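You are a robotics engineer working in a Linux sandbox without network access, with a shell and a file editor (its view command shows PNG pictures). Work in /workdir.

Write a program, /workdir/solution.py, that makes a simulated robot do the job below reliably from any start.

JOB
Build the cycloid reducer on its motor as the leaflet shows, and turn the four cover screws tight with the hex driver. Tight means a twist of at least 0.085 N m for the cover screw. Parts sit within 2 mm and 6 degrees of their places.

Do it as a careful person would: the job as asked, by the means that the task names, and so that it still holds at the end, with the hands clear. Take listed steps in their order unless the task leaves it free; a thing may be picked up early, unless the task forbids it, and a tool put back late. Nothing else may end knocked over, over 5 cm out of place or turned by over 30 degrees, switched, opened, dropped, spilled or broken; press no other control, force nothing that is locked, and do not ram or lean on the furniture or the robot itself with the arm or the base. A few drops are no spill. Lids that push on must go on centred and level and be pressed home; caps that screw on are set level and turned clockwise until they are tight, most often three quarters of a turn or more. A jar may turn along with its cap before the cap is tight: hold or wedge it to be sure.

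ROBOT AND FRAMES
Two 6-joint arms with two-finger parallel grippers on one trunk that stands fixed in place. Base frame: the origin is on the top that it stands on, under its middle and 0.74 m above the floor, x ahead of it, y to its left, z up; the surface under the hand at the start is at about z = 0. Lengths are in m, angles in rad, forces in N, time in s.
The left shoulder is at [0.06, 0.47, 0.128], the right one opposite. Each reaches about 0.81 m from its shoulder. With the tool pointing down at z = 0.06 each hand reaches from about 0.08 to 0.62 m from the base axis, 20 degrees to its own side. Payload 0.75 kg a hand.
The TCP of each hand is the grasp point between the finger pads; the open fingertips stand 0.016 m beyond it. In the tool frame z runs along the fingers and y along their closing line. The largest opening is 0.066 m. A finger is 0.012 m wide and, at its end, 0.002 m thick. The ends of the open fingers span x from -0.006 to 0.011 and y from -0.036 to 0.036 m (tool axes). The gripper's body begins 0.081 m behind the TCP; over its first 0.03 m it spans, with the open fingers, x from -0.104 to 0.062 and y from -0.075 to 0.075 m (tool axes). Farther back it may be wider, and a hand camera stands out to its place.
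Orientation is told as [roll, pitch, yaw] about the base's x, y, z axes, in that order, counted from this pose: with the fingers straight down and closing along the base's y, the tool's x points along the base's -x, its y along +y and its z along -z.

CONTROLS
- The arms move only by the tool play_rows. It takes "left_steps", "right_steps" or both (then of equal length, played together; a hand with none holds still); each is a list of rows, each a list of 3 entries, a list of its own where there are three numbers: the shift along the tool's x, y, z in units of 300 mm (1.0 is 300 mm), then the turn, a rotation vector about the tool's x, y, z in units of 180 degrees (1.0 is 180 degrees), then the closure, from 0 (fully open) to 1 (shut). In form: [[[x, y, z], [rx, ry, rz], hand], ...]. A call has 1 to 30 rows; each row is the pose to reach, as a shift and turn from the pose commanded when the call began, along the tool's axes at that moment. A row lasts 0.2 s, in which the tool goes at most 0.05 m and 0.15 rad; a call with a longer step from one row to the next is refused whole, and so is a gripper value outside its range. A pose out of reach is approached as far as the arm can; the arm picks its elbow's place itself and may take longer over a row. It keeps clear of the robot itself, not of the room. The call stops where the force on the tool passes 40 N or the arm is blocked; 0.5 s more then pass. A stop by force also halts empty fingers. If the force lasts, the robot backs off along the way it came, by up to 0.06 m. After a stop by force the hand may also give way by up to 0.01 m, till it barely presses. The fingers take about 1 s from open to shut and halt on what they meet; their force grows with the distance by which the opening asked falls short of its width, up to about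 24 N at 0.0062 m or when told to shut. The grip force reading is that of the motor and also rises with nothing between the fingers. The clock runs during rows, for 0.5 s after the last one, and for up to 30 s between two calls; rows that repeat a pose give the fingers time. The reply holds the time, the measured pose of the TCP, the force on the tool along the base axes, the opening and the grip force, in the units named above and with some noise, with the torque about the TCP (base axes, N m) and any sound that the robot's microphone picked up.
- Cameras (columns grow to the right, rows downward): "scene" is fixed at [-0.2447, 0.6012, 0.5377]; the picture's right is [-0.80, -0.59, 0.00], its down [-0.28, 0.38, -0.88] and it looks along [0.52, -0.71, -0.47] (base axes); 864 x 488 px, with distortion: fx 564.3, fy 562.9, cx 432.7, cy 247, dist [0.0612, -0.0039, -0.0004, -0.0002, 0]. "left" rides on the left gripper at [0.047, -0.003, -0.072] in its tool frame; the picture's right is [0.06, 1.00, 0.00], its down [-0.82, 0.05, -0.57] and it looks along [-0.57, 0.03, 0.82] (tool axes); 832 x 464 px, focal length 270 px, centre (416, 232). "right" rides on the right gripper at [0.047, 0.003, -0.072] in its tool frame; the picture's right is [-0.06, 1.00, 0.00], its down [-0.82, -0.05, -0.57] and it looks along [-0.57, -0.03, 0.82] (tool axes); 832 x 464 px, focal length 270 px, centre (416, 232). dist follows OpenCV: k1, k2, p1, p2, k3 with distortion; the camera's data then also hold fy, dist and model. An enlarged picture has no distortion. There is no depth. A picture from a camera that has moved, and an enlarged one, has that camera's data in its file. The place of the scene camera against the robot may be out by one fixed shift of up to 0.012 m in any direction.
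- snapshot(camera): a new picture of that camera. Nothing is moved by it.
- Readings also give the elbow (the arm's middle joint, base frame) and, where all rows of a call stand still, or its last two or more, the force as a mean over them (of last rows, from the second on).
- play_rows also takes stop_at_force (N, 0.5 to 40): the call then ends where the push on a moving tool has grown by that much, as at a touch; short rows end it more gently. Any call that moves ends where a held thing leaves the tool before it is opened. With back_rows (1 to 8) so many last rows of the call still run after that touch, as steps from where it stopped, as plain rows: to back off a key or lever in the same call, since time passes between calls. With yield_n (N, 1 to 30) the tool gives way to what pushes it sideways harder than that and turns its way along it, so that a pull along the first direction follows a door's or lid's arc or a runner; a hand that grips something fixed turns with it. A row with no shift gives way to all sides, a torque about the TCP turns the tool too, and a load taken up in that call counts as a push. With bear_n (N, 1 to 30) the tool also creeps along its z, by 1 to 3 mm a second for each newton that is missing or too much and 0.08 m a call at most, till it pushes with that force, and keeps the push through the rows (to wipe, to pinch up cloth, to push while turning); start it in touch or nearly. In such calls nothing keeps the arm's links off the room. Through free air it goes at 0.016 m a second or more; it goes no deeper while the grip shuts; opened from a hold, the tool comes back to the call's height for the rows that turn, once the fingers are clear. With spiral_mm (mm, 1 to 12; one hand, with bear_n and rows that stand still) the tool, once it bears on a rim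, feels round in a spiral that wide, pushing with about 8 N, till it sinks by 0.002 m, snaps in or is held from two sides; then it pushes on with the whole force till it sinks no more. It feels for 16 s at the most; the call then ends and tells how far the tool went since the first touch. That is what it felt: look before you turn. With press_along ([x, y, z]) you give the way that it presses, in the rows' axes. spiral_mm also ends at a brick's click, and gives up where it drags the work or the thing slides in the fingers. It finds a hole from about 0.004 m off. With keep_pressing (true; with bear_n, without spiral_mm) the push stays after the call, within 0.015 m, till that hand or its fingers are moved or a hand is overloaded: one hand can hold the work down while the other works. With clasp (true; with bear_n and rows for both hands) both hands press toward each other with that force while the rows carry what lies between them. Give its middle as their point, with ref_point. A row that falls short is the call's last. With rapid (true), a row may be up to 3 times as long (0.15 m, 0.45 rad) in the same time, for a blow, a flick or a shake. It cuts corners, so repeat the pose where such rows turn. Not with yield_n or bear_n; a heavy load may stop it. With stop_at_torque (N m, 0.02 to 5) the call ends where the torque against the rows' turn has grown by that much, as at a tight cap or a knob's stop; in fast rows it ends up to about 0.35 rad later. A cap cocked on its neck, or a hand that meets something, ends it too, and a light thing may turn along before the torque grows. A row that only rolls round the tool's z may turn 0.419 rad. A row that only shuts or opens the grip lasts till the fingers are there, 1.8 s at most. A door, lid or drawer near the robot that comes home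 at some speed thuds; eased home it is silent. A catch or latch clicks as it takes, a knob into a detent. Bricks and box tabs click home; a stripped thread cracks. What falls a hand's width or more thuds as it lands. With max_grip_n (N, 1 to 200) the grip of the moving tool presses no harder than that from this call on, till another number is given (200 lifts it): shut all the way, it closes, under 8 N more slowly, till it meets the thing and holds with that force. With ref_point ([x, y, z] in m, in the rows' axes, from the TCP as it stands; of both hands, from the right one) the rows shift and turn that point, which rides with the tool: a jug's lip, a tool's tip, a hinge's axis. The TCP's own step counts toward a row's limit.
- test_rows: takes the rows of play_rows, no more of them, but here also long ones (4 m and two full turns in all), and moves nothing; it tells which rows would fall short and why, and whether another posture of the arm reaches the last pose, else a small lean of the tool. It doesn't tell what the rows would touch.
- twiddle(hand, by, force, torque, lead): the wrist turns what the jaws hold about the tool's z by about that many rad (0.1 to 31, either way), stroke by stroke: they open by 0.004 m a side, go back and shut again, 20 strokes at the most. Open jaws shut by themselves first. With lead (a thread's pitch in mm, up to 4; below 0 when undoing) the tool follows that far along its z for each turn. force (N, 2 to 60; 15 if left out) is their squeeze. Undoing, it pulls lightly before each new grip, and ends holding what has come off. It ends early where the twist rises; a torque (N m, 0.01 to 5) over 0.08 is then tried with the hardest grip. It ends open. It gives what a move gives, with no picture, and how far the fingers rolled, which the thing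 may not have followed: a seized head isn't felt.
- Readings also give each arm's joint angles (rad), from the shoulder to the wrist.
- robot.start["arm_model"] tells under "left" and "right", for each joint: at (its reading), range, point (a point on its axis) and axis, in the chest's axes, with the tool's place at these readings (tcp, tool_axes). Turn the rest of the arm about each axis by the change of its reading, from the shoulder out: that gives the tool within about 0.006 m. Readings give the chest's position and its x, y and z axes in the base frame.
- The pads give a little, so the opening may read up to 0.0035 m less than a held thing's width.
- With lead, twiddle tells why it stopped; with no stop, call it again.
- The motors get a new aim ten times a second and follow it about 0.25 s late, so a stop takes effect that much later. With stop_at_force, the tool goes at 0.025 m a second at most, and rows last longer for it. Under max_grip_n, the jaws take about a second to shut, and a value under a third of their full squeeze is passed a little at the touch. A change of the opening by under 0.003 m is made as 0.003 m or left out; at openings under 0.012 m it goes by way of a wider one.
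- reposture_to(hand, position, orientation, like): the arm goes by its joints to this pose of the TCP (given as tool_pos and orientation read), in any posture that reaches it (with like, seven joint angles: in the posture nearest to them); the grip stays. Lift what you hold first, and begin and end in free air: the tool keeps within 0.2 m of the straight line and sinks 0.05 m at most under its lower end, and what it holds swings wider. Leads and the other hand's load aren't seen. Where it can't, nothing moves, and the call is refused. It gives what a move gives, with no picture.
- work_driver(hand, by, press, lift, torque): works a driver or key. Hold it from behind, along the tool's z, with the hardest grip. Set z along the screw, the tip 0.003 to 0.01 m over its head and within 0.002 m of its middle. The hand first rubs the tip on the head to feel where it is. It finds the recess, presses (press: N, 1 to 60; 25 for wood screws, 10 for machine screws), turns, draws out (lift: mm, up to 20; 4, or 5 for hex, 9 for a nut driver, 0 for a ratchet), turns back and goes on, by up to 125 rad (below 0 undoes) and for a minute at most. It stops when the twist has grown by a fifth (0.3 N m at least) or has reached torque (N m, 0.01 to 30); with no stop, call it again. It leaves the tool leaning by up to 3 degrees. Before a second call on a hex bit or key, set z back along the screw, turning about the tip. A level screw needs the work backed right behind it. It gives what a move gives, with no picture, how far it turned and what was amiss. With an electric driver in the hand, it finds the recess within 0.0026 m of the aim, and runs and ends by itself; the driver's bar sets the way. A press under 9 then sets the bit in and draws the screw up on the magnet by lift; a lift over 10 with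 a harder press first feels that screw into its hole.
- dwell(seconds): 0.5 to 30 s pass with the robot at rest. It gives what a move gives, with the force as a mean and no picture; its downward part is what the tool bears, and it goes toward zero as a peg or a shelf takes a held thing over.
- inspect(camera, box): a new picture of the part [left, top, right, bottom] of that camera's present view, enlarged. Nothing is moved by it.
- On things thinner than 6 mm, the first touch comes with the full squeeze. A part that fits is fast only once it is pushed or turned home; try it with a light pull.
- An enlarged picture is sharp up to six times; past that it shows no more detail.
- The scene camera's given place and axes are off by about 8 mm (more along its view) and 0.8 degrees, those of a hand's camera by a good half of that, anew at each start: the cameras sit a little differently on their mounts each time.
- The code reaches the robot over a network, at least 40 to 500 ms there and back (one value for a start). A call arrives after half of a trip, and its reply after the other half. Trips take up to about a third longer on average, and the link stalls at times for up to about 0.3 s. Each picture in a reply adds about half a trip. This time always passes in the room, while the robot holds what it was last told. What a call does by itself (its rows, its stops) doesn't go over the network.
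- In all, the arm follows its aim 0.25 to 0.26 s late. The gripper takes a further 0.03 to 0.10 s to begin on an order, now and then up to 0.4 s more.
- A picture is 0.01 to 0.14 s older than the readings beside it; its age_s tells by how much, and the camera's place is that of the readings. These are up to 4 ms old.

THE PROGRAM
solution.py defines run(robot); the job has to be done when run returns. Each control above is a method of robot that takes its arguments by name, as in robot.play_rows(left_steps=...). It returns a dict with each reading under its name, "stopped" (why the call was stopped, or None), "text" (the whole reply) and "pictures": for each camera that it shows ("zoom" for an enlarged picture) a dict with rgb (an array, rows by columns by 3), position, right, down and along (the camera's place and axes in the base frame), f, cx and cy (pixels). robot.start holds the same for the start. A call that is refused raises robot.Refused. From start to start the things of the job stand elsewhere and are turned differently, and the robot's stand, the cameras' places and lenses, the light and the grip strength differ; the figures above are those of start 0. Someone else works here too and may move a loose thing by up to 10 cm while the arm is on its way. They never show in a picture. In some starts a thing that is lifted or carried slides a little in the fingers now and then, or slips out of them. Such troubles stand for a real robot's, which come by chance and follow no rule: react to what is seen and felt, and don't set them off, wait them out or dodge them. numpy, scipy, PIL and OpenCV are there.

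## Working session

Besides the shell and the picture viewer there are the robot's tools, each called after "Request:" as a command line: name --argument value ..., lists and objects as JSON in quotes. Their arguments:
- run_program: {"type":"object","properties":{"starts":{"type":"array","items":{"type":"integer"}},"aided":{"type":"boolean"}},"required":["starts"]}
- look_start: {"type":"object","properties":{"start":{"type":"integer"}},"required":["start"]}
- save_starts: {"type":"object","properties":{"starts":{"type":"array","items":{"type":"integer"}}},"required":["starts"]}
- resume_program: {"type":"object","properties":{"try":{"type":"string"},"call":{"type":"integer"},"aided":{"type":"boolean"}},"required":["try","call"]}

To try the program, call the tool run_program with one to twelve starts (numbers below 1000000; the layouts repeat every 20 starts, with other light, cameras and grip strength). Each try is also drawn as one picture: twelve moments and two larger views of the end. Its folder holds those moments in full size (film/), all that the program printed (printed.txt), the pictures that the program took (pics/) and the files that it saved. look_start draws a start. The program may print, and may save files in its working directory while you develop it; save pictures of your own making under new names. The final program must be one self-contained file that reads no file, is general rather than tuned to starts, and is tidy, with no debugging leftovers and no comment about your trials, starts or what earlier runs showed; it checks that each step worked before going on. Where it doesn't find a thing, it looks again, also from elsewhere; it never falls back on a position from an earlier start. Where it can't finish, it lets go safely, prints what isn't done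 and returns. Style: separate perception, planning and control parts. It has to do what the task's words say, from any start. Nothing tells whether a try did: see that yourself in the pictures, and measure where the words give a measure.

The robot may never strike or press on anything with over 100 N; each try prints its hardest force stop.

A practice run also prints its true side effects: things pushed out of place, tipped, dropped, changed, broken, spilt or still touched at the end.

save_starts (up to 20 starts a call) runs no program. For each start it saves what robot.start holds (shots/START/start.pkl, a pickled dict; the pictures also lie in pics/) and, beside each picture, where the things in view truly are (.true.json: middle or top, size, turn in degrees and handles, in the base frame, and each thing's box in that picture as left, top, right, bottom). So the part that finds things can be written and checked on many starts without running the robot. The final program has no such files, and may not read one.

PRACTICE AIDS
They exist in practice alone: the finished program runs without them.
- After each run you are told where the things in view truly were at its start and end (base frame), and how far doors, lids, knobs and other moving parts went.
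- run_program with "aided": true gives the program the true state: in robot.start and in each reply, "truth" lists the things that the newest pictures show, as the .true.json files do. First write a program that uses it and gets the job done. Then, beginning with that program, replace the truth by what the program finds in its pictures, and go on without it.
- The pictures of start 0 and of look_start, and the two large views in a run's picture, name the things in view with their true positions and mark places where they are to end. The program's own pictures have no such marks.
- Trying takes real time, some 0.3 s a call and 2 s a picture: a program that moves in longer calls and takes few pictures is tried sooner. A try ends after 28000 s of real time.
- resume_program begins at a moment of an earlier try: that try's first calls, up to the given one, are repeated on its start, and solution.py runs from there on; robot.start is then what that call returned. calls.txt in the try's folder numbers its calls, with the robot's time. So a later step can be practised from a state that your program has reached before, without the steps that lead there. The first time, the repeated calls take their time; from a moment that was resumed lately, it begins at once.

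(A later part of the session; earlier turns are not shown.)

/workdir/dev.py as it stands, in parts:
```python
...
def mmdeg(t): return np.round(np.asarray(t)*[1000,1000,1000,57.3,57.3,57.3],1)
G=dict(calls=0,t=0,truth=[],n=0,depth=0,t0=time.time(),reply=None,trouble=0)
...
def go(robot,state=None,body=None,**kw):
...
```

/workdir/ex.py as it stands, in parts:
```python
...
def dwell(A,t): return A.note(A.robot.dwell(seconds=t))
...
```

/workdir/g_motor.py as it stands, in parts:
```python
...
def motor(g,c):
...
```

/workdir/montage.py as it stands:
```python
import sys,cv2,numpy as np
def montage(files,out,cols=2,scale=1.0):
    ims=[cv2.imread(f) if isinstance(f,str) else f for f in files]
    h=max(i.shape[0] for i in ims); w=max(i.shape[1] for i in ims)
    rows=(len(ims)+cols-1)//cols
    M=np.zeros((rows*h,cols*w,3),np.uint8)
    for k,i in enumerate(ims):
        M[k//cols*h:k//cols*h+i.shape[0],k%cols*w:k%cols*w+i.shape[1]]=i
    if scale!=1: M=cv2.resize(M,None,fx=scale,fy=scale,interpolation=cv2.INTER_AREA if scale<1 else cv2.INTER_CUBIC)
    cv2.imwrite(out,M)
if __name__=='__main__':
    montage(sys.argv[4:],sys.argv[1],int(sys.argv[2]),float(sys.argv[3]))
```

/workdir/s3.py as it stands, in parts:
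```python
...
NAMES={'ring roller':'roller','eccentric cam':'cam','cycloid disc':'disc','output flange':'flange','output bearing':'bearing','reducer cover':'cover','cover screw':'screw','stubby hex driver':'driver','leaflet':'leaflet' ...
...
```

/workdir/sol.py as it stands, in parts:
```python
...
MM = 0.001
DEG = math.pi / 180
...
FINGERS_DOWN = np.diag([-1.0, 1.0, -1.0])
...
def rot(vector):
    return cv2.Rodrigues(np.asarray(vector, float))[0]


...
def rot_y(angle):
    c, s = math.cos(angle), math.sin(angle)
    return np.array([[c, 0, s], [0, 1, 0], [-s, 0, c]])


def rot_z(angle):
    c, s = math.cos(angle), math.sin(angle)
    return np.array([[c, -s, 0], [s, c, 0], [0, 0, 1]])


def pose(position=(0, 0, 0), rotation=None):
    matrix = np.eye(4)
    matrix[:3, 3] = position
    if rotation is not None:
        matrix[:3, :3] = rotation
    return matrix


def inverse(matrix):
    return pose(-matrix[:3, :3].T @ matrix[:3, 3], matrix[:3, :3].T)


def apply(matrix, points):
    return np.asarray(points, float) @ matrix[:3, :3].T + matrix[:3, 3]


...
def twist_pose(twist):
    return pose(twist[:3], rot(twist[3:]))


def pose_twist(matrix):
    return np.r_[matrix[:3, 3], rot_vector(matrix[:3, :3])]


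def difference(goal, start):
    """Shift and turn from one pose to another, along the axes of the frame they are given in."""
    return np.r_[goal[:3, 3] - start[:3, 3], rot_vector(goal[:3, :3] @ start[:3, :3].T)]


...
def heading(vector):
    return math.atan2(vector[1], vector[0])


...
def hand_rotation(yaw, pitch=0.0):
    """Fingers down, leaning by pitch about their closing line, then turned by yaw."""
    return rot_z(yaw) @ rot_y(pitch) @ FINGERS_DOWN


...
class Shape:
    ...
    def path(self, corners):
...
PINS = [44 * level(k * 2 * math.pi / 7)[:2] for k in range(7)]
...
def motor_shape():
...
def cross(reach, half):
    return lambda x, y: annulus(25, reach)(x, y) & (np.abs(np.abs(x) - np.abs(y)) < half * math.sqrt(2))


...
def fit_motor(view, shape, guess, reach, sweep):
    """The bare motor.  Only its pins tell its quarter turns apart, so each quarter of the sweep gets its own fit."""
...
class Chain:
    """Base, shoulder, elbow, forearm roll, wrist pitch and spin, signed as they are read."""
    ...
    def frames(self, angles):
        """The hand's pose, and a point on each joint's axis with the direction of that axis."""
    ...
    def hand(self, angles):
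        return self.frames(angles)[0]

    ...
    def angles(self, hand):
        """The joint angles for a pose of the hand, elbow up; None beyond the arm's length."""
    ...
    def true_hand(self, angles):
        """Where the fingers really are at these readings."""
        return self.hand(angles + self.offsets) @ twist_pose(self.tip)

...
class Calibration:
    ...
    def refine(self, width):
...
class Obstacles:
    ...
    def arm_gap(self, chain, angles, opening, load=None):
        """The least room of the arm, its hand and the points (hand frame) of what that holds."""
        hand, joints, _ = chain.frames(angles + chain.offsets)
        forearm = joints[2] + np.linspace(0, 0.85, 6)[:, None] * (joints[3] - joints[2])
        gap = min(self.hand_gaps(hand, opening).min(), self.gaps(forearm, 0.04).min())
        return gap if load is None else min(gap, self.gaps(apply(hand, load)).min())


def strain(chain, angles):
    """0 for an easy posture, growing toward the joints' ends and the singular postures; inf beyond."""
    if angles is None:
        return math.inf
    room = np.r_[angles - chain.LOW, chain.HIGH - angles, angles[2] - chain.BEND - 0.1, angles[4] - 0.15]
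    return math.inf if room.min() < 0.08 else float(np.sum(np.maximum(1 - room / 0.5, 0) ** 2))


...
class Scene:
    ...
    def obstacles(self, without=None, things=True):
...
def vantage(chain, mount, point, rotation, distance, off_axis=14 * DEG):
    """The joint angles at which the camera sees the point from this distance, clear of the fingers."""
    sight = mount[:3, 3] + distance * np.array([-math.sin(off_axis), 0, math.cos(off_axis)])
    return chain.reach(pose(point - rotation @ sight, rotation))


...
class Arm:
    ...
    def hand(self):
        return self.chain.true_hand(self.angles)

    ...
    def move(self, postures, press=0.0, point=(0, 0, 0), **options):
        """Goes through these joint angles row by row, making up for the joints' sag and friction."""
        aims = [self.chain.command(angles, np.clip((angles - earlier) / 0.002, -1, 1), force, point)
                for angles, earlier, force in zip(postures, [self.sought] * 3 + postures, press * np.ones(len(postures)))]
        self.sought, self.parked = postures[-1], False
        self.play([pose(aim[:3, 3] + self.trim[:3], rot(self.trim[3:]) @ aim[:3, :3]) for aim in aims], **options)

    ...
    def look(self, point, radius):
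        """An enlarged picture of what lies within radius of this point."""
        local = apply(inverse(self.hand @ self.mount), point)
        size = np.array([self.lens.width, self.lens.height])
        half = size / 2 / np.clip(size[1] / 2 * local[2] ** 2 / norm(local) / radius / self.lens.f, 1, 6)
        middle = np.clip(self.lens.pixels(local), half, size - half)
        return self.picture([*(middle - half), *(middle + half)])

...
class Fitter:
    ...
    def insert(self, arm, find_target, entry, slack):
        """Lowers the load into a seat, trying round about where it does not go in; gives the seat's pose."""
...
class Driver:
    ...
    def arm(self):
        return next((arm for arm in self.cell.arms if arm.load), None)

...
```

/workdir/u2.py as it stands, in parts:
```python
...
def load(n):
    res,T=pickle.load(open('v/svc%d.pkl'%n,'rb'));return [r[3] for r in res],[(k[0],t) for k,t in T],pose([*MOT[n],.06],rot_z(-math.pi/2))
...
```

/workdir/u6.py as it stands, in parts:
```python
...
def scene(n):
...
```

```bash
cd /workdir && cat > u12.py <<'EOF'
from dev import *
import glob
for d in sys.argv[1:]:
    f=sorted(glob.glob('runs/%s/state_*.pkl'%d),key=lambda f:int(f.split('_')[-1][:-4]))[1]
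    job,_=pickle.load(open(f,'rb'));c=job.scout.calibration
    for w in (1e6,1e6,1e6,1e6,1e4,1000,300,100,30): c.refine(w)
    for ch in c.chains: print(ch.offsets/DEG,mmdeg(ch.tip))
    print(c.motor[:3,3]*1000)
    for ch,q,h,I in c.sightings:
        m=pose_twist(inverse(c.motor)@ch.true_hand(q)@h);print('LR'[ch.outward<0],np.round(q/DEG),mmdeg(m),'chi %.0f'%(m@I@m))
    p=pickle.load(open(sorted(glob.glob('runs/%s/fits/*motor.pkl'%d))[-1],'rb'))
    print([ (t['name'],t['centre']) for t in p[4] if 'motor' in t['name']])
EOF
python3 u12.py 040_start5 2>&1 | cut -c1-200 | head -70; grep -n motor runs/040_start5/log.txt | cut -c1-150
```

```text
[-0.4  0.  -0.1 -1.2 -1.7 -1.2] [-0.1 -0.7 -0.6  0.5 -0.2  0. ]
[-0.9 -0.1 -0.3  3.4 -3.8  1.4] [-0.3  0.3 -0.6 -0.3 -0.2  0. ]
[382.3 -26.3  60. ]
R [54. 15. 68.  0. 85. -0.] [-0.2 -0.6  0.7  0.  -0.3  0. ] chi 15
R [55. -5. 99. -4. 61. -2.] [-0.1 -0.3  0.4  0.1 -0.  -0.1] chi 4
L [56. 29. 45.  0. 95. -1.] [-0.1 -0.4  0.4 -0.2  0.1  0. ] chi 7
L [56.  3. 90.  2. 61.  0.] [ 0.2 -0.3  0.1 -0.   0.  -0. ] chi 2
L [56. 13. 93.  2. 41. -1.] [-0.1  0.2 -0.1  0.   0.1  0. ] chi 1
L [ 69.  24.  72. -23.  69.  59.] [0.  0.1 0.  0.1 0.  0.1] chi 1
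L [ 75.  42.  46. -33.  92.  87.] [-0.1  0.1  0.   0.1 -0.  -0. ] chi 1
L [ 40.  50.  32.  35.  96. -81.] [ 0.2  0.1  0.1  0.1 -0.   0.1] chi 2
L [ 44.  27.  67.  25.  71. -57.] [ 0.1  0.1 -0.4  0.  -0.   0. ] chi 3
R [ 55.   6. 104.  -5.  40.   0.] [ 0.3  0.  -0.3  0.1 -0.1 -0.1] chi 4
R [ 42.  17.  84.  22.  67. -63.] [-0.6 -0.2  0.1  0.  -0.1  0. ] chi 8
R [ 36.  33.  63.  31.  87. -92.] [-0.9 -0.4  0.5  0.1 -0.2  0.1] chi 26
R [ 55.  48.  26.  -4. 110. -93.] [ 2.2  2.   0.3  0.2 -0.3 -0.4] chi 170
R [ 55.  48.  30.  -4. 107.  -1.] [ 0.6  1.8  0.1  0.2 -0.2 -0.1] chi 61
R [ 55.  48.  24.  -3. 112.  90.] [ 5.3  2.5  0.7  0.3  0.1 -0.8] chi 624
R [ 74.  33.  63. -38.  88.  89.] [-0.5 -0.4 -0.8  0.2  0.   0.2] chi 23
R [ 68.  18.  83. -29.  68.  60.] [ 0.  -0.2 -0.7  0.1 -0.  -0. ] chi 10
[]
3:[36 50s] 003_motor 0.11/1036 [-48.1  56.1  29.9   2.1   8.4 177.3]  2.1s
4:[38 56s] 004_motor 0.10/1104 [  58.   -17.3    7.3    7.6    0.6 -135.2]  2.1s
5:[40 62s] 005_motor 0.10/1159 [  26.8  -16.3   36.    -2.8    0.7 -134.8]  2.3s
6:[42 68s] 006_motor 0.62/1321 [  6.5 -15.1  -9.9  -3.9  -5.8 -97.7]  2.2s
7:[44 73s] 007_motor 0.76/1304 [ 0.8 -0.3  0.4  0.2 -0.  -0.2]  0.2s
8:[47 80s] 008_motor 0.80/1320 [-8.5 -1.  -3.3  1.3  2.  -0.4]  2.0s
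9:[49 85s] 009_motor 0.85/1303 [ 0.4  0.2 -0.1 -0.1 -0.2  0.3]  0.2s
11:[51 89s] 010_motor 0.85/1208 [ 0.4  0.4 -0.1 -0.  -0.1  0.1]  0.2s
12:[53 93s] 011_motor 0.83/1260 [-1.2 -0.  -0.3 -0.2  0.  -0.1]  0.2s
13:[55 96s] 012_motor 0.82/1148 [-0.1  0.2  0.1 -0.2 -0.1 -0.1]  0.2s
14:[57 103s] 013_motor 0.82/1257 [ 0.1 -1.2  0.3 -0.  -0.1  0.1]  0.2s
15:[59 106s] 014_motor 0.77/1270 [ 0.1 -0.1 -0.4 -0.  -0.   0. ]  0.2s
16:[62 114s] 015_motor 0.88/1188 [ 1.3 -1.1 -0.8 -0.1 -0.2 -0.2]  0.2s
17:[64 118s] 016_motor 0.68/1266 [ 0.2  0.7 -0.5 -0.4 -0.1 -0.1]  0.2s
18:[66 121s] 017_motor 0.70/1181 [-0.1  0.6  0.4 -0.3 -0.1  0.1]  0.2s
19:[68 124s] 018_motor 0.85/1136 [ 2.6 -3.3 -0.1 -0.4 -0.  -0.5]  0.2s
20:[70 129s] 019_motor 0.77/1095 [ 2.2 -0.8 -0.7 -0.  -0.1 -0.1]  0.2s
21:[72 134s] 020_motor 0.80/1113 [ 2.  -5.8  0.   0.1 -0.3 -0.8]  0.2s
22:[74 137s] 021_motor 0.82/1200 [-1.5  1.2 -1.6  0.  -0.1  0.2]  0.2s
23:[76 140s] 022_motor 0.83/1251 [-0.2  0.  -0.9 -0.  -0.2 -0. ]  0.2s
25:[76 140s] find_fixtures -> True {'rack': ([264.0, -252.0], 90), 'leaflet': ([553.0, -23.0], 2), 'stand': ([348.0, -249.0], 90), 'motor': ([382.0, -
```

```bash
cd /workdir && cat > u13.py <<'EOF'
from dev import *
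import glob
np.set_printoptions(precision=2)
for d in sys.argv[1:]:
    f=sorted(glob.glob('runs/%s/state_*.pkl'%d),key=lambda f:int(f.split('_')[-1][:-4]))[1]
    job,_=pickle.load(open(f,'rb'));c=job.scout.calibration
    for M in (c.motor,):
      for ch,q,h,I in c.sightings:
        H=M@inverse(h)@inverse(twist_pose(ch.tip));a=ch.angles(H)
        print('LR'[ch.outward<0],np.round(q/DEG),None if a is None else (a-q)/DEG)
EOF
python3 u13.py 040_start5 2>&1 | cut -c1-200 | head -70; grep "true-err" runs/040_start5/log.txt | cut -c1-170 | head -20; sed -n 60,80p runs/040_start5/calls.txt | cut -c1-150; cat runs/040_start5/pics/*zoom*.json | head -c 1200; ls runs/040_start5/pics | head
```

```text
R [54. 15. 68.  0. 85. -0.] [-1.1  -0.41  0.33  3.61 -4.31  1.1 ]
R [55. -5. 99. -4. 61. -2.] [-1.05 -0.1  -0.29  3.61 -3.81  1.06]
L [56. 29. 45.  0. 95. -1.] [-0.41 -0.36  0.75 -1.18 -2.39 -1.12]
L [56.  3. 90.  2. 61.  0.] [-0.46  0.02 -0.01 -1.11 -1.82 -1.18]
L [56. 13. 93.  2. 41. -1.] [-0.41  0.02 -0.03 -1.09 -1.8  -1.17]
L [ 69.  24.  72. -23.  69.  59.] [-0.46  0.02 -0.08 -1.03 -1.76 -1.25]
L [ 75.  42.  46. -33.  92.  87.] [-0.43  0.16 -0.33 -1.08 -1.6  -1.22]
L [ 40.  50.  32.  35.  96. -81.] [-0.43  0.16 -0.26 -1.11 -1.61 -1.1 ]
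L [ 44.  27.  67.  25.  71. -57.] [-0.41  0.06 -0.17 -1.15 -1.63 -1.08]
R [ 55.   6. 104.  -5.  40.   0.] [-0.95 -0.15 -0.32  3.69 -3.77  1.05]
R [ 42.  17.  84.  22.  67. -63.] [-1.01 -0.25 -0.04  3.6  -3.92  1.1 ]
R [ 36.  33.  63.  31.  87. -92.] [-1.09 -0.27  0.17  3.66 -4.01  1.01]
R [ 55.  48.  26.  -4. 110. -93.] [-0.74 -0.56  0.58  3.77 -4.44  1.17]
R [ 55.  48.  30.  -4. 107.  -1.] [-0.78 -0.57  0.55  3.59 -4.24  1.34]
R [ 55.  48.  24.  -3. 112.  90.] None
R [ 74.  33.  63. -38.  88.  89.] [-1.01 -0.02 -0.75  3.61 -3.4   1.06]
R [ 68.  18.  83. -29.  68.  60.] [-0.97 -0.14 -0.49  3.62 -3.62  1.06]
[78 150s]  024_fallen_roller 0.95/295 [ 0.8  0.8 -1.3 -0.1 -0.  -0. ] true-err [12.9  2.5 -1.3] tilt 0 0.0s
[81 157s]   025_resting_roller 0.96/297 [-1.  -0.4 -0.3 -0.  -0.1  0. ] true-err [11.9  2.1 -1.6] tilt 0 0.0s
[91 170s]  026_held_roller 0.98/182 [ 0.3 -0.5  0.5  0.1 -0.2 -0. ] true-err [11.2  1.9 -1.6] tilt 0 0.0s
[93 174s]   027_held_roller 0.95/179 [-0.  -0.  -0.1  0.1  0.  -0. ] true-err [11.5  3.4  0.2] tilt 1 0.0s
[108 192s]  029_seated_roller 0.91/297 [ 0.1  0.4 -0.4  0.1  0.2 -0. ] true-err [12.3  4.1 -0.7] tilt 0 0.0s
[111 201s]  030_fallen_roller 0.94/296 [ 2.3 -1.1  0.3 -0.  -0.1 -0. ] true-err [13.4  3.6  0.3] tilt 0 0.0s
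[114 206s]   031_resting_roller 0.96/296 [-0.2  0.3 -0.3 -0.1  0.1  0. ] true-err [13.2  4.   0. ] tilt 0 0.0s
[124 219s]  032_held_roller 0.94/178 [ 0.  -0.7  1.2  0.1 -0.1 -0. ] true-err [14.   3.7  0.3] tilt 0 0.0s
[126 223s]   033_held_roller 0.97/177 [-0.   0.  -0.1 -0.1  0.1  0. ] true-err [12.9  5.2 -0.2] tilt 0 0.0s
[135 237s]   035_held_roller 0.96/177 [ 0.   0.   0.1  0.  -0.   0. ] true-err [13.2  4.6  0. ] tilt 1 0.0s
[151 262s]  037_seated_roller 0.92/296 [-0.4  0.2  0.2  0.6  0.1  0. ] true-err [12.7  4.5 -0.2] tilt 0 0.0s
[154 271s]  038_fallen_roller 0.94/295 [ 0.1  1.7 -0.3 -0.1  0.   0. ] true-err [ 8.2  6.3 -0.3] tilt 0 0.0s
[157 275s]   039_resting_roller 0.96/298 [ 0.   0.   0.1 -0.  -0.   0. ] true-err [ 8.3  6.4 -0.3] tilt 0 0.0s
[167 289s]  040_held_roller 0.91/195 [-0.1  0.1  0.5  0.  -0.1 -0. ] true-err [8.1 6.4 0.1] tilt 0 0.0s
[169 293s]   041_held_roller 0.88/198 [ 0.   0.   0.   0.1 -0.1  0. ] true-err [12.1  4.6 -0.5] tilt 0 0.0s
[185 318s]  043_seated_roller 0.86/298 [-0.  -0.2 -0.1 -0.2  0.1 -0. ] true-err [12.4  3.8 -0.3] tilt 0 0.0s
60 110.7 s play_rows
61 114.3 s play_rows
62 114.7 s inspect
63 117.9 s play_rows
64 118.2 s inspect
65 120.9 s play_rows
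66 121.2 s inspect
67 124.2 s play_rows
68 124.5 s inspect
69 128.8 s play_rows
70 129.1 s inspect
71 133.5 s play_rows
72 133.8 s inspect
73 137.0 s play_rows
74 137.3 s inspect
75 139.8 s play_rows
76 140.1 s inspect
77 149.8 s play_rows
78 150.1 s inspect
79 151.7 s play_rows
80 156.9 s play_rows
{"position": [0.2641, 0.4352, 0.3973], "right": [-0.0578, 0.9983, 0.0113], "down": [0.8921, 0.0466, 0.4494], "along": [0.4481, 0.0361, -0.8932], "f": 489.7, "cx": 416.0, "cy": 385.1, "age_s": 0.051}{"position": [0.2637, -0.4366, 0.3976], "right": [0.056, 0.9984, -0.0058], "down": [0.893, -0.0475, 0.4475], "along": [0.4466, -0.0302, -0.8943], "f": 489.7, "cx": 416.0, "cy": 385.1, "age_s": 0.021}{"position": [0.1461, -0.2163, 0.4041], "right": [0.0527, 0.9983, -0.0238], "down": [0.9799, -0.047, 0.194], "along": [0.1926, -0.0335, -0.9807], "f": 489.7, "cx": 416.0, "cy": 421.4, "age_s": 0.041}{"position": [0.188, -0.2169, 0.3993], "right": [0.0598, 0.9981, -0.0115], "down": [0.9135, -0.0501, 0.4038], "along": [0.4025, -0.0347, -0.9148], "f": 489.7, "cx": 416.0, "cy": 421.4, "age_s": 0.051}{"position": [0.2563, -0.2167, 0.3927], "right": [0.0614, 0.9981, -0.0014], "down": [0.8435, -0.0512, 0.5348], "along": [0.5337, -0.034, -0.845], "f": 489.7, "cx": 416.0, "cy": 421.4, "age_s": 0.023}{"position": [0.3143, -0.217, 0.3842], "right": [0.059, 0.9982, 0.0083], "down": [0.7412, -0.0493, 0.6695], "along": [0.6688, -0.0334, -0.7428], "f": 489.7, "cx": 416.0, "cy": 421.4, "age_s": 0.032}{"posit000_left.json
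000_left.png
000_right.json
000_right.png
000_scene.json
000_scene.png
006_zoom.json
006_zoom.png
009_zoom.json
009_zoom.png
```

```bash
cd /workdir && cat > u12.py <<'EOF'
from dev import *
import glob
from scipy.optimize import least_squares
np.set_printoptions(precision=2)
for d in sys.argv[1:]:
    f=sorted(glob.glob('runs/%s/state_*.pkl'%d),key=lambda f:int(f.split('_')[-1][:-4]))[1]
    job,_=pickle.load(open(f,'rb'));c=job.scout.calibration
    print(heading(c.motor[:3,0])/DEG)
    S=np.concatenate(c.ARM_SPREAD)
    def res(x,show=False):
        M=pose([x[24],x[25],.06],rot_z(x[26]));r=[x[:24]/np.tile(S,2)]
        for i,ch in enumerate(c.chains): ch.offsets,ch.tip=x[12*i:12*i+12].reshape(2,6)
        for ch,q,h,I in c.sightings:
            m=pose_twist(inverse(M)@ch.true_hand(q)@h);r.append(np.linalg.cholesky(I).T@m)
            if show: print('LR'[ch.outward<0],np.round(q/DEG),mmdeg(m),'chi %.0f'%(m@I@m))
        return np.concatenate(r)
    x=np.r_[np.zeros(24),.37,-.03,heading(c.motor[:3,0])]
    s=least_squares(res,x,x_scale=1e-3);print(s.cost*2,s.x[24:26]*1000,s.x[26]/DEG);res(s.x,True)
    for ch in c.chains: print(ch.offsets/DEG,mmdeg(ch.tip))
EOF
python3 u12.py 040_start5 2>&1 | cut -c1-200 | head -70
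```

```text
-89.57042570804218
783.0694898264321 [381.38 -26.72] -89.98693600760893
R [54. 15. 68.  0. 85. -0.] [-0.5 -1.2  0.6  0.1 -0.3  0.1] chi 35
R [55. -5. 99. -4. 61. -2.] [-0.3 -0.5 -0.   0.1  0.   0. ] chi 6
L [56. 29. 45.  0. 95. -1.] [-0.1 -0.5  0.4 -0.2  0.1  0. ] chi 8
L [56.  3. 90.  2. 61.  0.] [ 0.2 -0.4  0.   0.   0.   0. ] chi 4
L [56. 13. 93.  2. 41. -1.] [-0.1  0.3 -0.1  0.1  0.1  0. ] chi 2
L [ 69.  24.  72. -23.  69.  59.] [0.  0.1 0.  0.1 0.  0.1] chi 2
L [ 75.  42.  46. -33.  92.  87.] [-0.1  0.1  0.1  0.1  0.  -0. ] chi 2
L [ 40.  50.  32.  35.  96. -81.] [ 0.2  0.2  0.1  0.1 -0.   0.1] chi 3
L [ 44.  27.  67.  25.  71. -57.] [ 0.1  0.2 -0.4  0.  -0.   0. ] chi 3
R [ 55.   6. 104.  -5.  40.   0.] [-0.1 -0.4 -0.6  0.1 -0.  -0. ] chi 10
R [ 42.  17.  84.  22.  67. -63.] [-1.2 -0.3  0.   0.1 -0.   0.1] chi 25
R [ 36.  33.  63.  31.  87. -92.] [-1.8 -0.3  0.6  0.1 -0.1  0.1] chi 64
R [ 55.  48.  26.  -4. 110. -93.] [ 1.4  2.4  0.5  0.3 -0.  -0.2] chi 133
R [ 55.  48.  30.  -4. 107.  -1.] [ 0.1  1.1  0.3  0.3 -0.2  0.1] chi 32
R [ 55.  48.  24.  -3. 112.  90.] [ 3.9  1.4  0.9  0.1  0.  -0.6] chi 319
R [ 74.  33.  63. -38.  88.  89.] [-1.2 -1.2 -1.3  0.1  0.   0.2] chi 80
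R [ 68.  18.  83. -29.  68.  60.] [-0.5 -1.  -1.2  0.1 -0.   0. ] chi 43
[-0.31  0.04 -0.06 -1.17 -1.74 -1.39] [-0.1 -0.4 -0.6  0.6 -0.2  0. ]
[-0.77 -0.24 -0.17  3.5  -3.83  1.68] [ 0.5  0.6 -0.3 -0.  -0.2  0. ]
```

```bash
cd /workdir && cat > u13.py <<'EOF'
from dev import *
import glob
np.set_printoptions(precision=2)
for d in sys.argv[1:]:
    f=sorted(glob.glob('runs/%s/state_*.pkl'%d),key=lambda f:int(f.split('_')[-1][:-4]))[1]
    job,_=pickle.load(open(f,'rb'));c=job.scout.calibration
    p=pickle.load(open(sorted(glob.glob('runs/%s/fits/*seated*.pkl'%d))[-1],'rb'))
    R=np.array([t['centre'] for t in p[4] if NAMES.get(t['name'])=='roller' and t['centre'][2]>.05]);print(R)
    M=pose([.37,-.03,.06],rot_z(-math.pi/2)) if '5' in d[4:] else pose([.32,-.08,.06],rot_z(-math.pi/2))
    print(apply(M,[[*q*MM,.008] for q in PINS[:3]]))
    for ch,q,h,I in c.sightings:
        H=M@inverse(h);a=ch.angles(H@inverse(twist_pose(ch.tip)))
        print('LR'[ch.outward<0],np.round(q/DEG),None if a is None else (a-q)/DEG, mmdeg(difference(H,ch.hand(q))))
EOF
python3 u13.py 040_start5 040_start0 2>&1 | cut -c1-200 | head -70
```

```text
[[ 0.37 -0.07  0.07]
 [ 0.41 -0.02  0.07]
 [ 0.41 -0.06  0.07]]
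[[ 0.37 -0.07  0.07]
 [ 0.4  -0.06  0.07]
 [ 0.41 -0.02  0.07]]
R [54. 15. 68.  0. 85. -0.] [ 0.04 -2.68  3.56  3.18 -5.37  2.61] [-7.6  9.   6.   6.1  0.6 -2.2]
R [55. -5. 99. -4. 61. -2.] [ 0.6  -1.97  1.78  2.45 -3.97  3.52] [-8.6  9.2  8.6  6.1  1.  -2.4]
L [56. 29. 45.  0. 95. -1.] [ 0.95 -1.48  2.62 -1.4  -3.12 -0.22] [-2.7 -4.4  1.4 -1.3 -2.  -0.9]
L [56.  3. 90.  2. 61.  0.] [ 1.18 -0.67  0.84 -1.78 -1.99  0.23] [-3.1 -4.2  3.4 -1.  -2.2 -1.2]
L [56. 13. 93.  2. 41. -1.] [ 1.11 -0.63  0.9  -2.05 -2.1   0.47] [-4.4 -4.6  4.  -0.9 -2.3 -1.5]
L [ 69.  24.  72. -23.  69.  59.] [ 0.98 -0.36  0.52 -1.34 -1.55 -0.15] [-4.4 -7.   3.7 -1.1 -1.7 -2.1]
L [ 75.  42.  46. -33.  92.  87.] [ 0.9  -0.13  0.19 -1.11 -1.29 -0.34] [-3.8 -7.6  3.  -0.8 -1.6 -2.1]
L [ 40.  50.  32.  35.  96. -81.] [ 0.66 -2.5   4.75 -1.24 -3.93 -1.87] [-2.2 -2.6 -1.5 -0.5 -1.8 -0.1]
L [ 44.  27.  67.  25.  71. -57.] [ 0.83 -1.1   1.71 -1.26 -2.62 -0.6 ] [-2.2 -2.2  0.9 -0.5 -2.1 -0.6]
R [ 55.   6. 104.  -5.  40.   0.] [ 0.49 -1.9   1.98  1.9  -4.25  4.05] [-6.2  7.1 10.4  6.1  1.  -3.2]
R [ 42.  17.  84.  22.  67. -63.] [-0.22 -2.65  3.5   3.53 -5.46  1.76] [-1.   5.8 10.2  5.1  0.  -4.5]
R [ 36.  33.  63.  31.  87. -92.] [-0.62 -3.34  5.36  3.84 -6.27  0.52] [ 0.1  5.4  8.5  4.4 -0.1 -4.7]
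R [ 55.  48.  26.  -4. 110. -93.] [ 0.1  -5.83 10.43  3.75 -9.03  2.41] [-8.9 10.7  2.2  5.5  0.6 -1.2]
R [ 55.  48.  30.  -4. 107.  -1.] [ 0.04 -5.28  9.33  3.61 -8.3   2.61] [-8.3 10.   2.   5.8  0.5 -1.6]
R [ 55.  48.  24.  -3. 112.  90.] [ 0.39 -3.76  6.7   3.57 -6.8   2.23] [-8.1 14.7  1.9  5.3  0.1 -0.6]
R [ 74.  33.  63. -38.  88.  89.] [ 0.19 -1.38  1.57  3.6  -3.28  2.95] [-10.3   8.5  -3.4   5.3   2.2  -0.4]
R [ 68.  18.  83. -29.  68.  60.] [ 0.42 -1.51  1.54  3.05 -3.45  3.17] [-11.9   9.4   1.8   5.9   2.1  -1.2]
[[ 0.32 -0.12  0.07]
 [ 0.36 -0.07  0.07]
 [ 0.35 -0.11  0.07]]
[[ 0.32 -0.12  0.07]
 [ 0.35 -0.11  0.07]
 [ 0.36 -0.07  0.07]]
L [64. 36. 33.  0. 99. -0.] [-0.92  2.29 -3.75 -0.34  4.59 -2.37] [ 5.5  9.2 -3.7  2.9  0.9 -1.3]
L [64.  5. 87.  1. 57. -1.] [-1.18  1.19 -1.31  0.16  3.35 -2.81] [ 6.   7.4 -6.7  3.2  0.4 -1.4]
R [57.  2. 85.  0. 81. -0.] [ 0.08 -0.1   0.38 -0.73  0.06  0.45] [ 0.7 -1.7 -1.2 -0.4 -0.4 -0.4]
R [ 51.  15.  66.   5.  96. -51.] [ 0.16  0.27 -0.35 -0.83  0.73  0.57] [ 0.1 -1.4 -0.3 -0.9 -0.1 -0.5]
R [62. 15. 67. -3. 95. 49.] [ 0.12  0.23 -0.26 -0.84  0.66  0.49] [ 1.7 -1.4 -0.1 -0.8 -0.6 -0.5]
R [ 56. -20. 114.   1.  57.  -1.] [ 0.01  0.29 -0.24 -0.68  0.59  0.3 ] [ 1.2 -0.9 -0.7 -0.6 -0.1 -0.2]
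L [65. 14. 91.  1. 37.  0.] [-1.12  1.15 -1.39  0.39  3.48 -3.03] [ 6.3  7.1 -8.   3.2  0.2 -1.4]
L [ 77.  26.  68. -24.  66.  59.] [-1.11  0.85 -0.96 -0.12  2.85 -2.7 ] [10.   9.  -4.7  3.4 -0.3 -0.2]
L [ 83.  46.  38. -34.  90.  85.] [-0.97  0.91 -1.21 -0.41  2.89 -2.6 ] [ 9.2  9.2 -2.6  3.4 -0.1  0.4]
L [ 53.  29.  63.  24.  67. -56.] [-0.9   1.87 -2.92 -0.38  4.55 -1.78] [ 3.6  7.7 -4.9  2.4  1.  -2.6]
R [ 56.  -9. 121.   1.  33.  -1.] [ 0.02  0.25 -0.25 -0.6   0.66  0.2 ] [ 0.3 -0.5 -0.8 -0.6 -0.1  0.1]
R [ 40.   3. 103.  28.  60. -68.] [ 0.12  0.34 -0.48 -0.91  0.91  0.59] [-0.8 -1.1 -1.  -0.9  0.4  0.3]
R [  34.   18.   86.   36.   78. -100.] [ 0.19  0.39 -0.59 -0.89  0.92  0.69] [-1.3 -1.3 -1.  -1.   0.5  0.4]
R [ 56.  23.  68.   1.  88. -92.] [ 0.14  0.22 -0.31 -0.86  0.69  0.51] [ 0.2 -2.   0.  -0.9 -0.2 -0.4]
R [56. 24. 71.  1. 85. -1.] [ 0.09  0.18 -0.21 -0.75  0.59  0.45] [ 0.8 -1.3 -0.2 -0.7 -0.4 -0.3]
R [56. 22. 70.  1. 88. 91.] [ 0.2   0.3  -0.39 -0.92  0.78  0.58] [ 1.5 -1.7 -0.2 -1.1 -0.6 -0.4]
R [ 79.  17.  88. -34.  78.  99.] [ 0.08  0.12 -0.12 -0.81  0.52  0.42] [ 2.1 -0.7  1.9 -0.3 -1.  -0.3]
R [ 72.   2. 103. -26.  60.  66.] [ 0.04  0.13 -0.13 -0.71  0.49  0.37] [ 2.  -0.7  0.9 -0.4 -0.7 -0.3]
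```

```bash
cd /workdir && cat > u14.py <<'EOF'
from dev import *
import glob,itertools
from scipy.optimize import least_squares
np.set_printoptions(precision=2)
def load(d):
    f=sorted(glob.glob('runs/%s/state_*.pkl'%d),key=lambda f:int(f.split('_')[-1][:-4]))[1]
    return pickle.load(open(f,'rb'))[0].scout.calibration
def fk(ch,q,p):
    g=lambda k:p.get(k,0.)
    q=np.array(q)+[g('o%d'%i) for i in range(6)]
    hand,points,axes=ch.frames(q)
    levers = hand[:3, 3] - points + 1.89 * (points[3] - points); levers[:2] += 1.82 * (points[2] - points[:2])
    tq=np.cross(axes,levers)[:,2]
    q=q+np.array([g('g%d'%i) for i in range(6)])*tq+np.array([g('s%d'%i) for i in range(6)])*q
    q=q*ch.signs
    T=pose(ch.shoulder+np.array([g('bx'),g('by'),g('bz')])*.2,rot([g('brx'),g('bry'),0]))
    T=T@pose(rotation=rot_z(q[0]))@twist_pose(np.array([g('ax')*.2,g('ay')*.2,0,g('arx'),0,0]))@pose(rotation=rot_y(q[1]+ch.BEND))@pose([0,0,ch.UPPER+g('U')*.2])
    T=T@twist_pose(np.array([0,0,0,g('erx'),0,g('erz')]))@pose(rotation=rot_y(q[2]-ch.BEND))@twist_pose(np.array([g('fx')*.2,g('fy')*.2,0,g('frx'),0,0]))@pose([0,0,ch.FORE+g('F')*.2],rot_z(q[3]))
    T=T@twist_pose(np.array([g('wx')*.2,g('wy')*.2,0,g('wrx'),0,0]))@pose(rotation=rot_y(q[4]))@twist_pose(np.array([g('vx')*.2,g('vy')*.2,0,g('vrx'),0,0]))@pose(rotation=rot_z(q[5]))@pose([0,0,ch.HAND])
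    return T@twist_pose(np.array([g('tx')*.2,g('ty')*.2,g('tz')*.2,g('trx'),g('try'),0]))
BASE=['o%d'%i for i in range(6)]+['tx','ty','tz','trx','try']
EXTRA=['g1','g2','g3','g4']+['s%d'%i for i in range(6)]+'bx by bz brx bry ax ay arx U erx erz fx fy frx F wx wy wrx vx vy vrx'.split()
def solve(S,M,names,show=False):
    def res(x,show=False):
        p=dict(zip(names,x));r=[x/.1]
        for ch,q,h,I in S:
            m=pose_twist(inverse(M)@fk(ch,q,p)@h);r.append(np.linalg.cholesky(I).T@m)
            if show: print('  ',np.round(q/DEG),mmdeg(m),'chi %.0f'%(m@I@m))
        return np.concatenate(r)
    s=least_squares(res,np.zeros(len(names)),method='lm')
    if show: res(s.x,True)
    return 2*s.cost,{k:round(float(v*(200 if k[-2:-1]!='r' and k[0] not in 'ogs' else 1/DEG)),2) for k,v in zip(names,s.x)}
if __name__=='__main__':
  for d,M in (('040_start5',(.37,-.03)),('040_start0',(.32,-.08))):
    c=load(d);M=pose([*M,.06],rot_z(-math.pi/2))
    for ch in c.chains:
        S=[s for s in c.sightings if s[0] is ch];names=list(BASE);print(d,ch.outward,len(S),solve(S,M,names))
        for _ in range(3):
            r=sorted((solve(S,M,names+[k])[0],k) for k in EXTRA if k not in names);names.append(r[0][1]);print('  ',[(k,round(v)) for v,k in r[:5]])
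        print(solve(S,M,names))
EOF
python3 u14.py 2>&1 | cut -c1-260 | head -70
```

```text
040_start5 1 7 (np.float64(120.05450359409248), {'o0': 0.77, 'o1': -0.25, 'o2': 0.16, 'o3': -1.11, 'o4': -1.46, 'o5': -0.5, 'tx': 1.74, 'ty': -1.84, 'tz': -0.4, 'trx': 0.06, 'try': -0.4})
   [('bx', 10), ('by', 17), ('ax', 21), ('F', 25), ('vx', 48)]
   [('arx', 9), ('F', 9), ('by', 9), ('bry', 9), ('g3', 9)]
   [('bz', 8), ('g3', 8), ('s3', 8), ('F', 8), ('fx', 8)]
(np.float64(7.975076938892069), {'o0': 0.25, 'o1': 0.06, 'o2': -0.11, 'o3': -1.22, 'o4': -1.73, 'o5': -0.94, 'tx': -0.66, 'ty': -1.11, 'tz': -1.59, 'trx': 0.31, 'try': -0.21, 'bx': -6.76, 'arx': -0.1, 'bz': -1.17})
040_start5 -1 10 (np.float64(2569.8661246733363), {'o0': -0.01, 'o1': -0.9, 'o2': 0.8, 'o3': 3.53, 'o4': -3.28, 'o5': 2.39, 'tx': 2.93, 'ty': 1.25, 'tz': -1.34, 'trx': 0.23, 'try': -0.73})
   [('bx', 793), ('ax', 824), ('by', 826), ('F', 886), ('s2', 1200)]
   [('frx', 517), ('erz', 527), ('erx', 551), ('wrx', 580), ('F', 705)]
   [('F', 435), ('brx', 443), ('bry', 456), ('by', 469), ('s2', 476)]
(np.float64(434.72314276973435), {'o0': -0.44, 'o1': -0.18, 'o2': -0.14, 'o3': 3.48, 'o4': -3.84, 'o5': 1.43, 'tx': 0.97, 'ty': 1.05, 'tz': -1.27, 'trx': -0.21, 'try': -0.23, 'bx': -9.84, 'frx': 0.66, 'F': -3.11})
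040_start0 1 6 (np.float64(113.12708686058737), {'o0': -0.86, 'o1': 0.77, 'o2': -0.56, 'o3': -0.47, 'o4': 2.76, 'o5': -2.22, 'tx': -1.74, 'ty': -0.34, 'tz': -0.83, 'trx': 0.55, 'try': 0.02})
   [('bx', 13), ('ax', 25), ('by', 26), ('F', 37), ('s2', 53)]
   [('bry', 6), ('vy', 8), ('wy', 8), ('brx', 8), ('by', 11)]
   [('s0', 4), ('ax', 5), ('s1', 5), ('g1', 5), ('s5', 5)]
(np.float64(4.405342578819473), {'o0': -0.27, 'o1': 0.38, 'o2': -0.15, 'o3': -0.26, 'o4': 3.1, 'o5': -1.49, 'tx': 0.14, 'ty': -0.92, 'tz': 0.08, 'trx': 0.27, 'try': -0.16, 'bx': 10.16, 'bry': -0.27, 's0': 0.2})
040_start0 -1 12 (np.float64(31.004996595348175), {'o0': 0.13, 'o1': 0.19, 'o2': -0.21, 'o3': -0.82, 'o4': 0.63, 'o5': 0.5, 'tx': -0.68, 'ty': 0.24, 'tz': -0.14, 'trx': -0.13, 'try': -0.19})
   [('bx', 21), ('ax', 22), ('s1', 24), ('g1', 24), ('by', 24)]
   [('brx', 20), ('wx', 20), ('vx', 20), ('bry', 20), ('g4', 20)]
   [('wx', 19), ('s2', 19), ('g4', 19), ('vx', 19), ('s4', 19)]
(np.float64(18.689764305997222), {'o0': 0.29, 'o1': -0.04, 'o2': 0.02, 'o3': -0.79, 'o4': 0.58, 'o5': 0.65, 'tx': -0.56, 'ty': 0.37, 'tz': -0.06, 'trx': -0.11, 'try': -0.22, 'bx': 1.73, 'brx': -0.1, 'wx': -0.34})
```

```bash
cd /workdir && cat > u15.py <<'EOF'
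from u14 import *
for d,M in (('040_start5',(.37,-.03)),('040_start0',(.32,-.08))):
    c=load(d);M=pose([*M,.06],rot_z(-math.pi/2))
    for ch in c.chains:
        S=[s for s in c.sightings if s[0] is ch];names=list(BASE)+['bx','by','bz'];print(d,ch.outward,len(S),solve(S,M,names,d=='040_start5' and ch.outward<0))
        if d=='040_start5' and ch.outward<0:
            for k in range(len(S)):
                print(k,round(solve(S[:k]+S[k+1:],M,names)[0]))
            print(solve([s for s in S if s[1][2]>.6],M,names,True))
EOF
python3 u15.py 2>&1 | cut -c1-300 | head -70
```

```text
040_start5 1 7 (np.float64(8.607007075256943), {'o0': 0.42, 'o1': 0.06, 'o2': -0.1, 'o3': -1.13, 'o4': -1.74, 'o5': -0.79, 'tx': -0.58, 'ty': -1.37, 'tz': -1.5, 'trx': 0.23, 'try': -0.21, 'bx': -5.02, 'by': 1.1, 'bz': -1.01})
   [54. 15. 68.  0. 85. -0.] [-0.5 -1.1  0.7  0.1 -0.3  0.1] chi 33
   [55. -5. 99. -4. 61. -2.] [-0.2 -0.2  0.3  0.1  0.   0. ] chi 3
   [ 55.   6. 104.  -5.  40.   0.] [-0.  -0.5 -0.4  0.   0.  -0. ] chi 7
   [ 42.  17.  84.  22.  67. -63.] [-1.1 -0.3  0.1 -0.  -0.  -0. ] chi 21
   [ 36.  33.  63.  31.  87. -92.] [-1.9 -0.5  0.6 -0.  -0.1  0. ] chi 71
   [ 55.  48.  26.  -4. 110. -93.] [ 1.5  2.5  0.4  0.3  0.  -0.2] chi 146
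   [ 55.  48.  30.  -4. 107.  -1.] [ 0.2  0.8  0.2  0.4 -0.3  0.1] chi 32
   [ 55.  48.  24.  -3. 112.  90.] [ 3.6  1.3  0.8  0.  -0.1 -0.6] chi 282
   [ 74.  33.  63. -38.  88.  89.] [-1.1 -1.1 -1.3  0.1  0.   0.4] chi 80
   [ 68.  18.  83. -29.  68.  60.] [-0.4 -1.2 -1.2  0.1 -0.   0.1] chi 48
040_start5 -1 10 (np.float64(724.6152863676976), {'o0': -0.45, 'o1': -0.1, 'o2': -0.03, 'o3': 3.52, 'o4': -4.06, 'o5': 1.98, 'tx': 0.72, 'ty': 0.9, 'tz': 0.75, 'trx': 0.08, 'try': -0.19, 'bx': -9.15, 'by': -5.52, 'bz': 2.96})
0 686
1 720
2 716
3 697
4 601
5 441
6 687
7 254
8 602
9 663
   [54. 15. 68.  0. 85. -0.] [-0.1 -0.2  0.7 -0.  -0.2 -0. ] chi 10
   [55. -5. 99. -4. 61. -2.] [ 0.1 -0.1  0.5  0.1 -0.  -0.1] chi 4
   [ 55.   6. 104.  -5.  40.   0.] [ 0.6  0.2 -0.2  0.1 -0.1 -0.1] chi 8
   [ 42.  17.  84.  22.  67. -63.] [-0.1 -0.1  0.1  0.  -0.2  0. ] chi 3
   [ 36.  33.  63.  31.  87. -92.] [-0.1 -0.2  0.4  0.1 -0.3  0.1] chi 11
   [ 74.  33.  63. -38.  88.  89.] [-0.3  0.  -0.6  0.3  0.1  0.1] chi 15
   [ 68.  18.  83. -29.  68.  60.] [ 0.1  0.3 -0.6  0.2  0.  -0.1] chi 9
(np.float64(61.13711430891197), {'o0': -1.32, 'o1': -0.1, 'o2': -0.35, 'o3': 3.37, 'o4': -3.75, 'o5': 1.36, 'tx': -0.89, 'ty': 0.39, 'tz': -1.61, 'trx': -0.38, 'try': -0.14, 'bx': -15.58, 'by': -1.66, 'bz': -1.33})
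040_start0 1 6 (np.float64(10.878334113814914), {'o0': -0.3, 'o1': 0.35, 'o2': -0.17, 'o3': -0.37, 'o4': 3.05, 'o5': -1.77, 'tx': 0.58, 'ty': -0.58, 'tz': -0.1, 'trx': 0.3, 'try': -0.2, 'bx': 7.31, 'by': -1.39, 'bz': 0.6})
040_start0 -1 12 (np.float64(21.019453281426788), {'o0': 0.26, 'o1': 0.1, 'o2': -0.04, 'o3': -0.81, 'o4': 0.58, 'o5': 0.62, 'tx': -0.54, 'ty': 0.37, 'tz': -0.14, 'trx': -0.09, 'try': -0.21, 'bx': 1.37, 'by': -0.01, 'bz': 0.31})
```

```bash
cd /workdir && cat > u16.py <<'EOF'
from dev import *
np.set_printoptions(precision=2)
for n in (0,1,2,5,7,11):
    s=pickle.load(open('shots/%d/start.pkl'%n,'rb'))
    for side in ('left','right'):
        ch=Chain(side);q=np.delete(s[side+'_joint angles'],2)
        R=pose(s[side+'_tool_pos'],Rotation.from_euler("xyz", s[side + "_orientation"]).as_matrix() @ FINGERS_DOWN)
        print(n,side,mmdeg(difference(R,ch.hand(q))),s['chest position'],s['chest axes'][0])
EOF
python3 u16.py | cut -c1-200; python3 montage.py v/m.png 2 0.9 runs/040_start5/fits/018_motor.jpg runs/040_start5/fits/019_motor.jpg runs/040_start5/fits/020_motor.jpg runs/040_start5/fits/021_motor.jpg
```

```text
0 left [ 0.3  0.3  0.3 -0.  -0.   0.1] [-0.0001, -0.0001, 0.128] [1.0, 0.0004, 0.0]
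0 right [ 0.1  0.4  0.1 -0.  -0.2 -0.1] [-0.0001, -0.0001, 0.128] [1.0, 0.0004, 0.0]
1 left [-0.1  0.1 -0.1  0.  -0.   0.1] [0.0, 0.0, 0.1279] [1.0, 0.0, 0.0]
1 right [-0.  -0.2  0.   0.  -0.2 -0. ] [0.0, 0.0, 0.1279] [1.0, 0.0, 0.0]
2 left [-0.3  0.   0.   0.  -0.1  0.1] [0.0, 0.0003, 0.1279] [1.0, 0.0, 0.0]
2 right [ 0.1 -0.3  0.6  0.  -0.  -0.1] [0.0, 0.0003, 0.1279] [1.0, 0.0, 0.0]
5 left [ 0.1  0.3  0.1  0.  -0.2  0. ] [0.0, -0.0001, 0.1282] [1.0, 0.0, 0.0]
5 right [ 0.2 -0.2  0.3 -0.  -0.2 -0.1] [0.0, -0.0001, 0.1282] [1.0, 0.0, 0.0]
7 left [ 0.2  0.4 -0.4  0.1 -0.1  0. ] [-0.0, 0.0001, 0.1281] [1.0, 0.0004, 0.0]
7 right [ 0.1 -0.1  0.5  0.  -0.1 -0. ] [-0.0, 0.0001, 0.1281] [1.0, 0.0004, 0.0]
11 left [-0.1  0.2 -0.   0.   0.   0.1] [-0.0001, 0.0002, 0.128] [1.0, 0.0, 0.0]
11 right [-0.2  0.2  0.2  0.  -0.1  0. ] [-0.0001, 0.0002, 0.128] [1.0, 0.0, 0.0]
```

View /workdir/v/m.png

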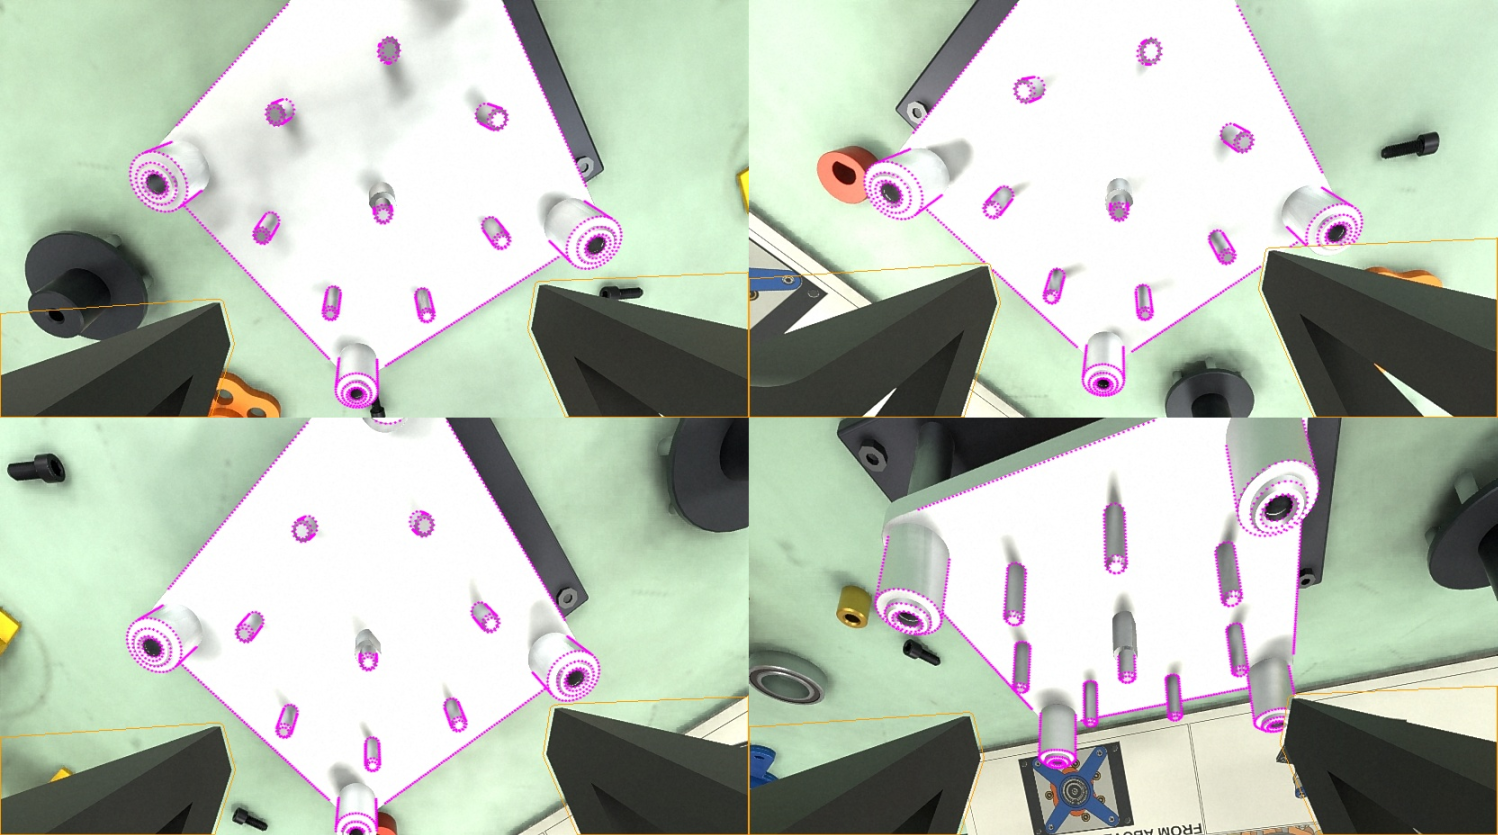

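```bash
cd /workdir && ls runs/040_start5/*.pkl && cat > solution.py <<'EOF'
import sys
sys.path.insert(0,'/workdir')
import dev
from dev import *
def body(job):
    cell=job.cell;arm=cell.arms[1];M=job.scene.fixtures['motor'];ob=job.scene.obstacles();shape=motor_shape();out=[];rng=np.random.default_rng(1)
    def shot(tag):
        v=arm.look(M[:3,3],.075);f=fit_motor(v,shape,M,.01,.1)
        out.append((tag,arm.angles,inverse(arm.hand)@f.pose,f.share,f.information,np.delete(G['reply']['right_joint angles'],2)));pickle.dump(out,open('views.pkl','wb'))
    def ok(a): return strain(arm.chain,a)<1.5 and ob.arm_gap(arm.chain,a,.066)>.015
    h=heading(M[:3,3]-arm.chain.shoulder)
    for yaw,pitch,d in ((-1.6,0,.19),(0,0,.17),(0,-.5,.19)):
        a=vantage(arm.chain,arm.mount,M[:3,3],hand_rotation(h+yaw,pitch),d)
        if not ok(a): continue
        cell.go(arm,a);shot('first');job.robot.dwell(seconds=2);shot('dwell')
        for j in (0,3,4,5):
            for s in (-1,1):
                b=a+np.eye(6)[j]*s*.06
                arm.move([b]*3+[a]);shot('j%d%+d'%(j,s))
    n=0
    while n<25:
        a=vantage(arm.chain,arm.mount,M[:3,3],hand_rotation(h+rng.uniform(-2,2),rng.uniform(-.7,.2)),rng.uniform(.16,.24))
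        if ok(a): cell.go(arm,a);shot('rand');n+=1
def run(robot):
    dev.go(robot,state='/workdir/runs/040_start5/state_76.pkl',body=body)
EOF
```

```text
runs/040_start5/state_0.pkl
runs/040_start5/state_108.pkl
runs/040_start5/state_151.pkl
runs/040_start5/state_185.pkl
runs/040_start5/state_76.pkl
```

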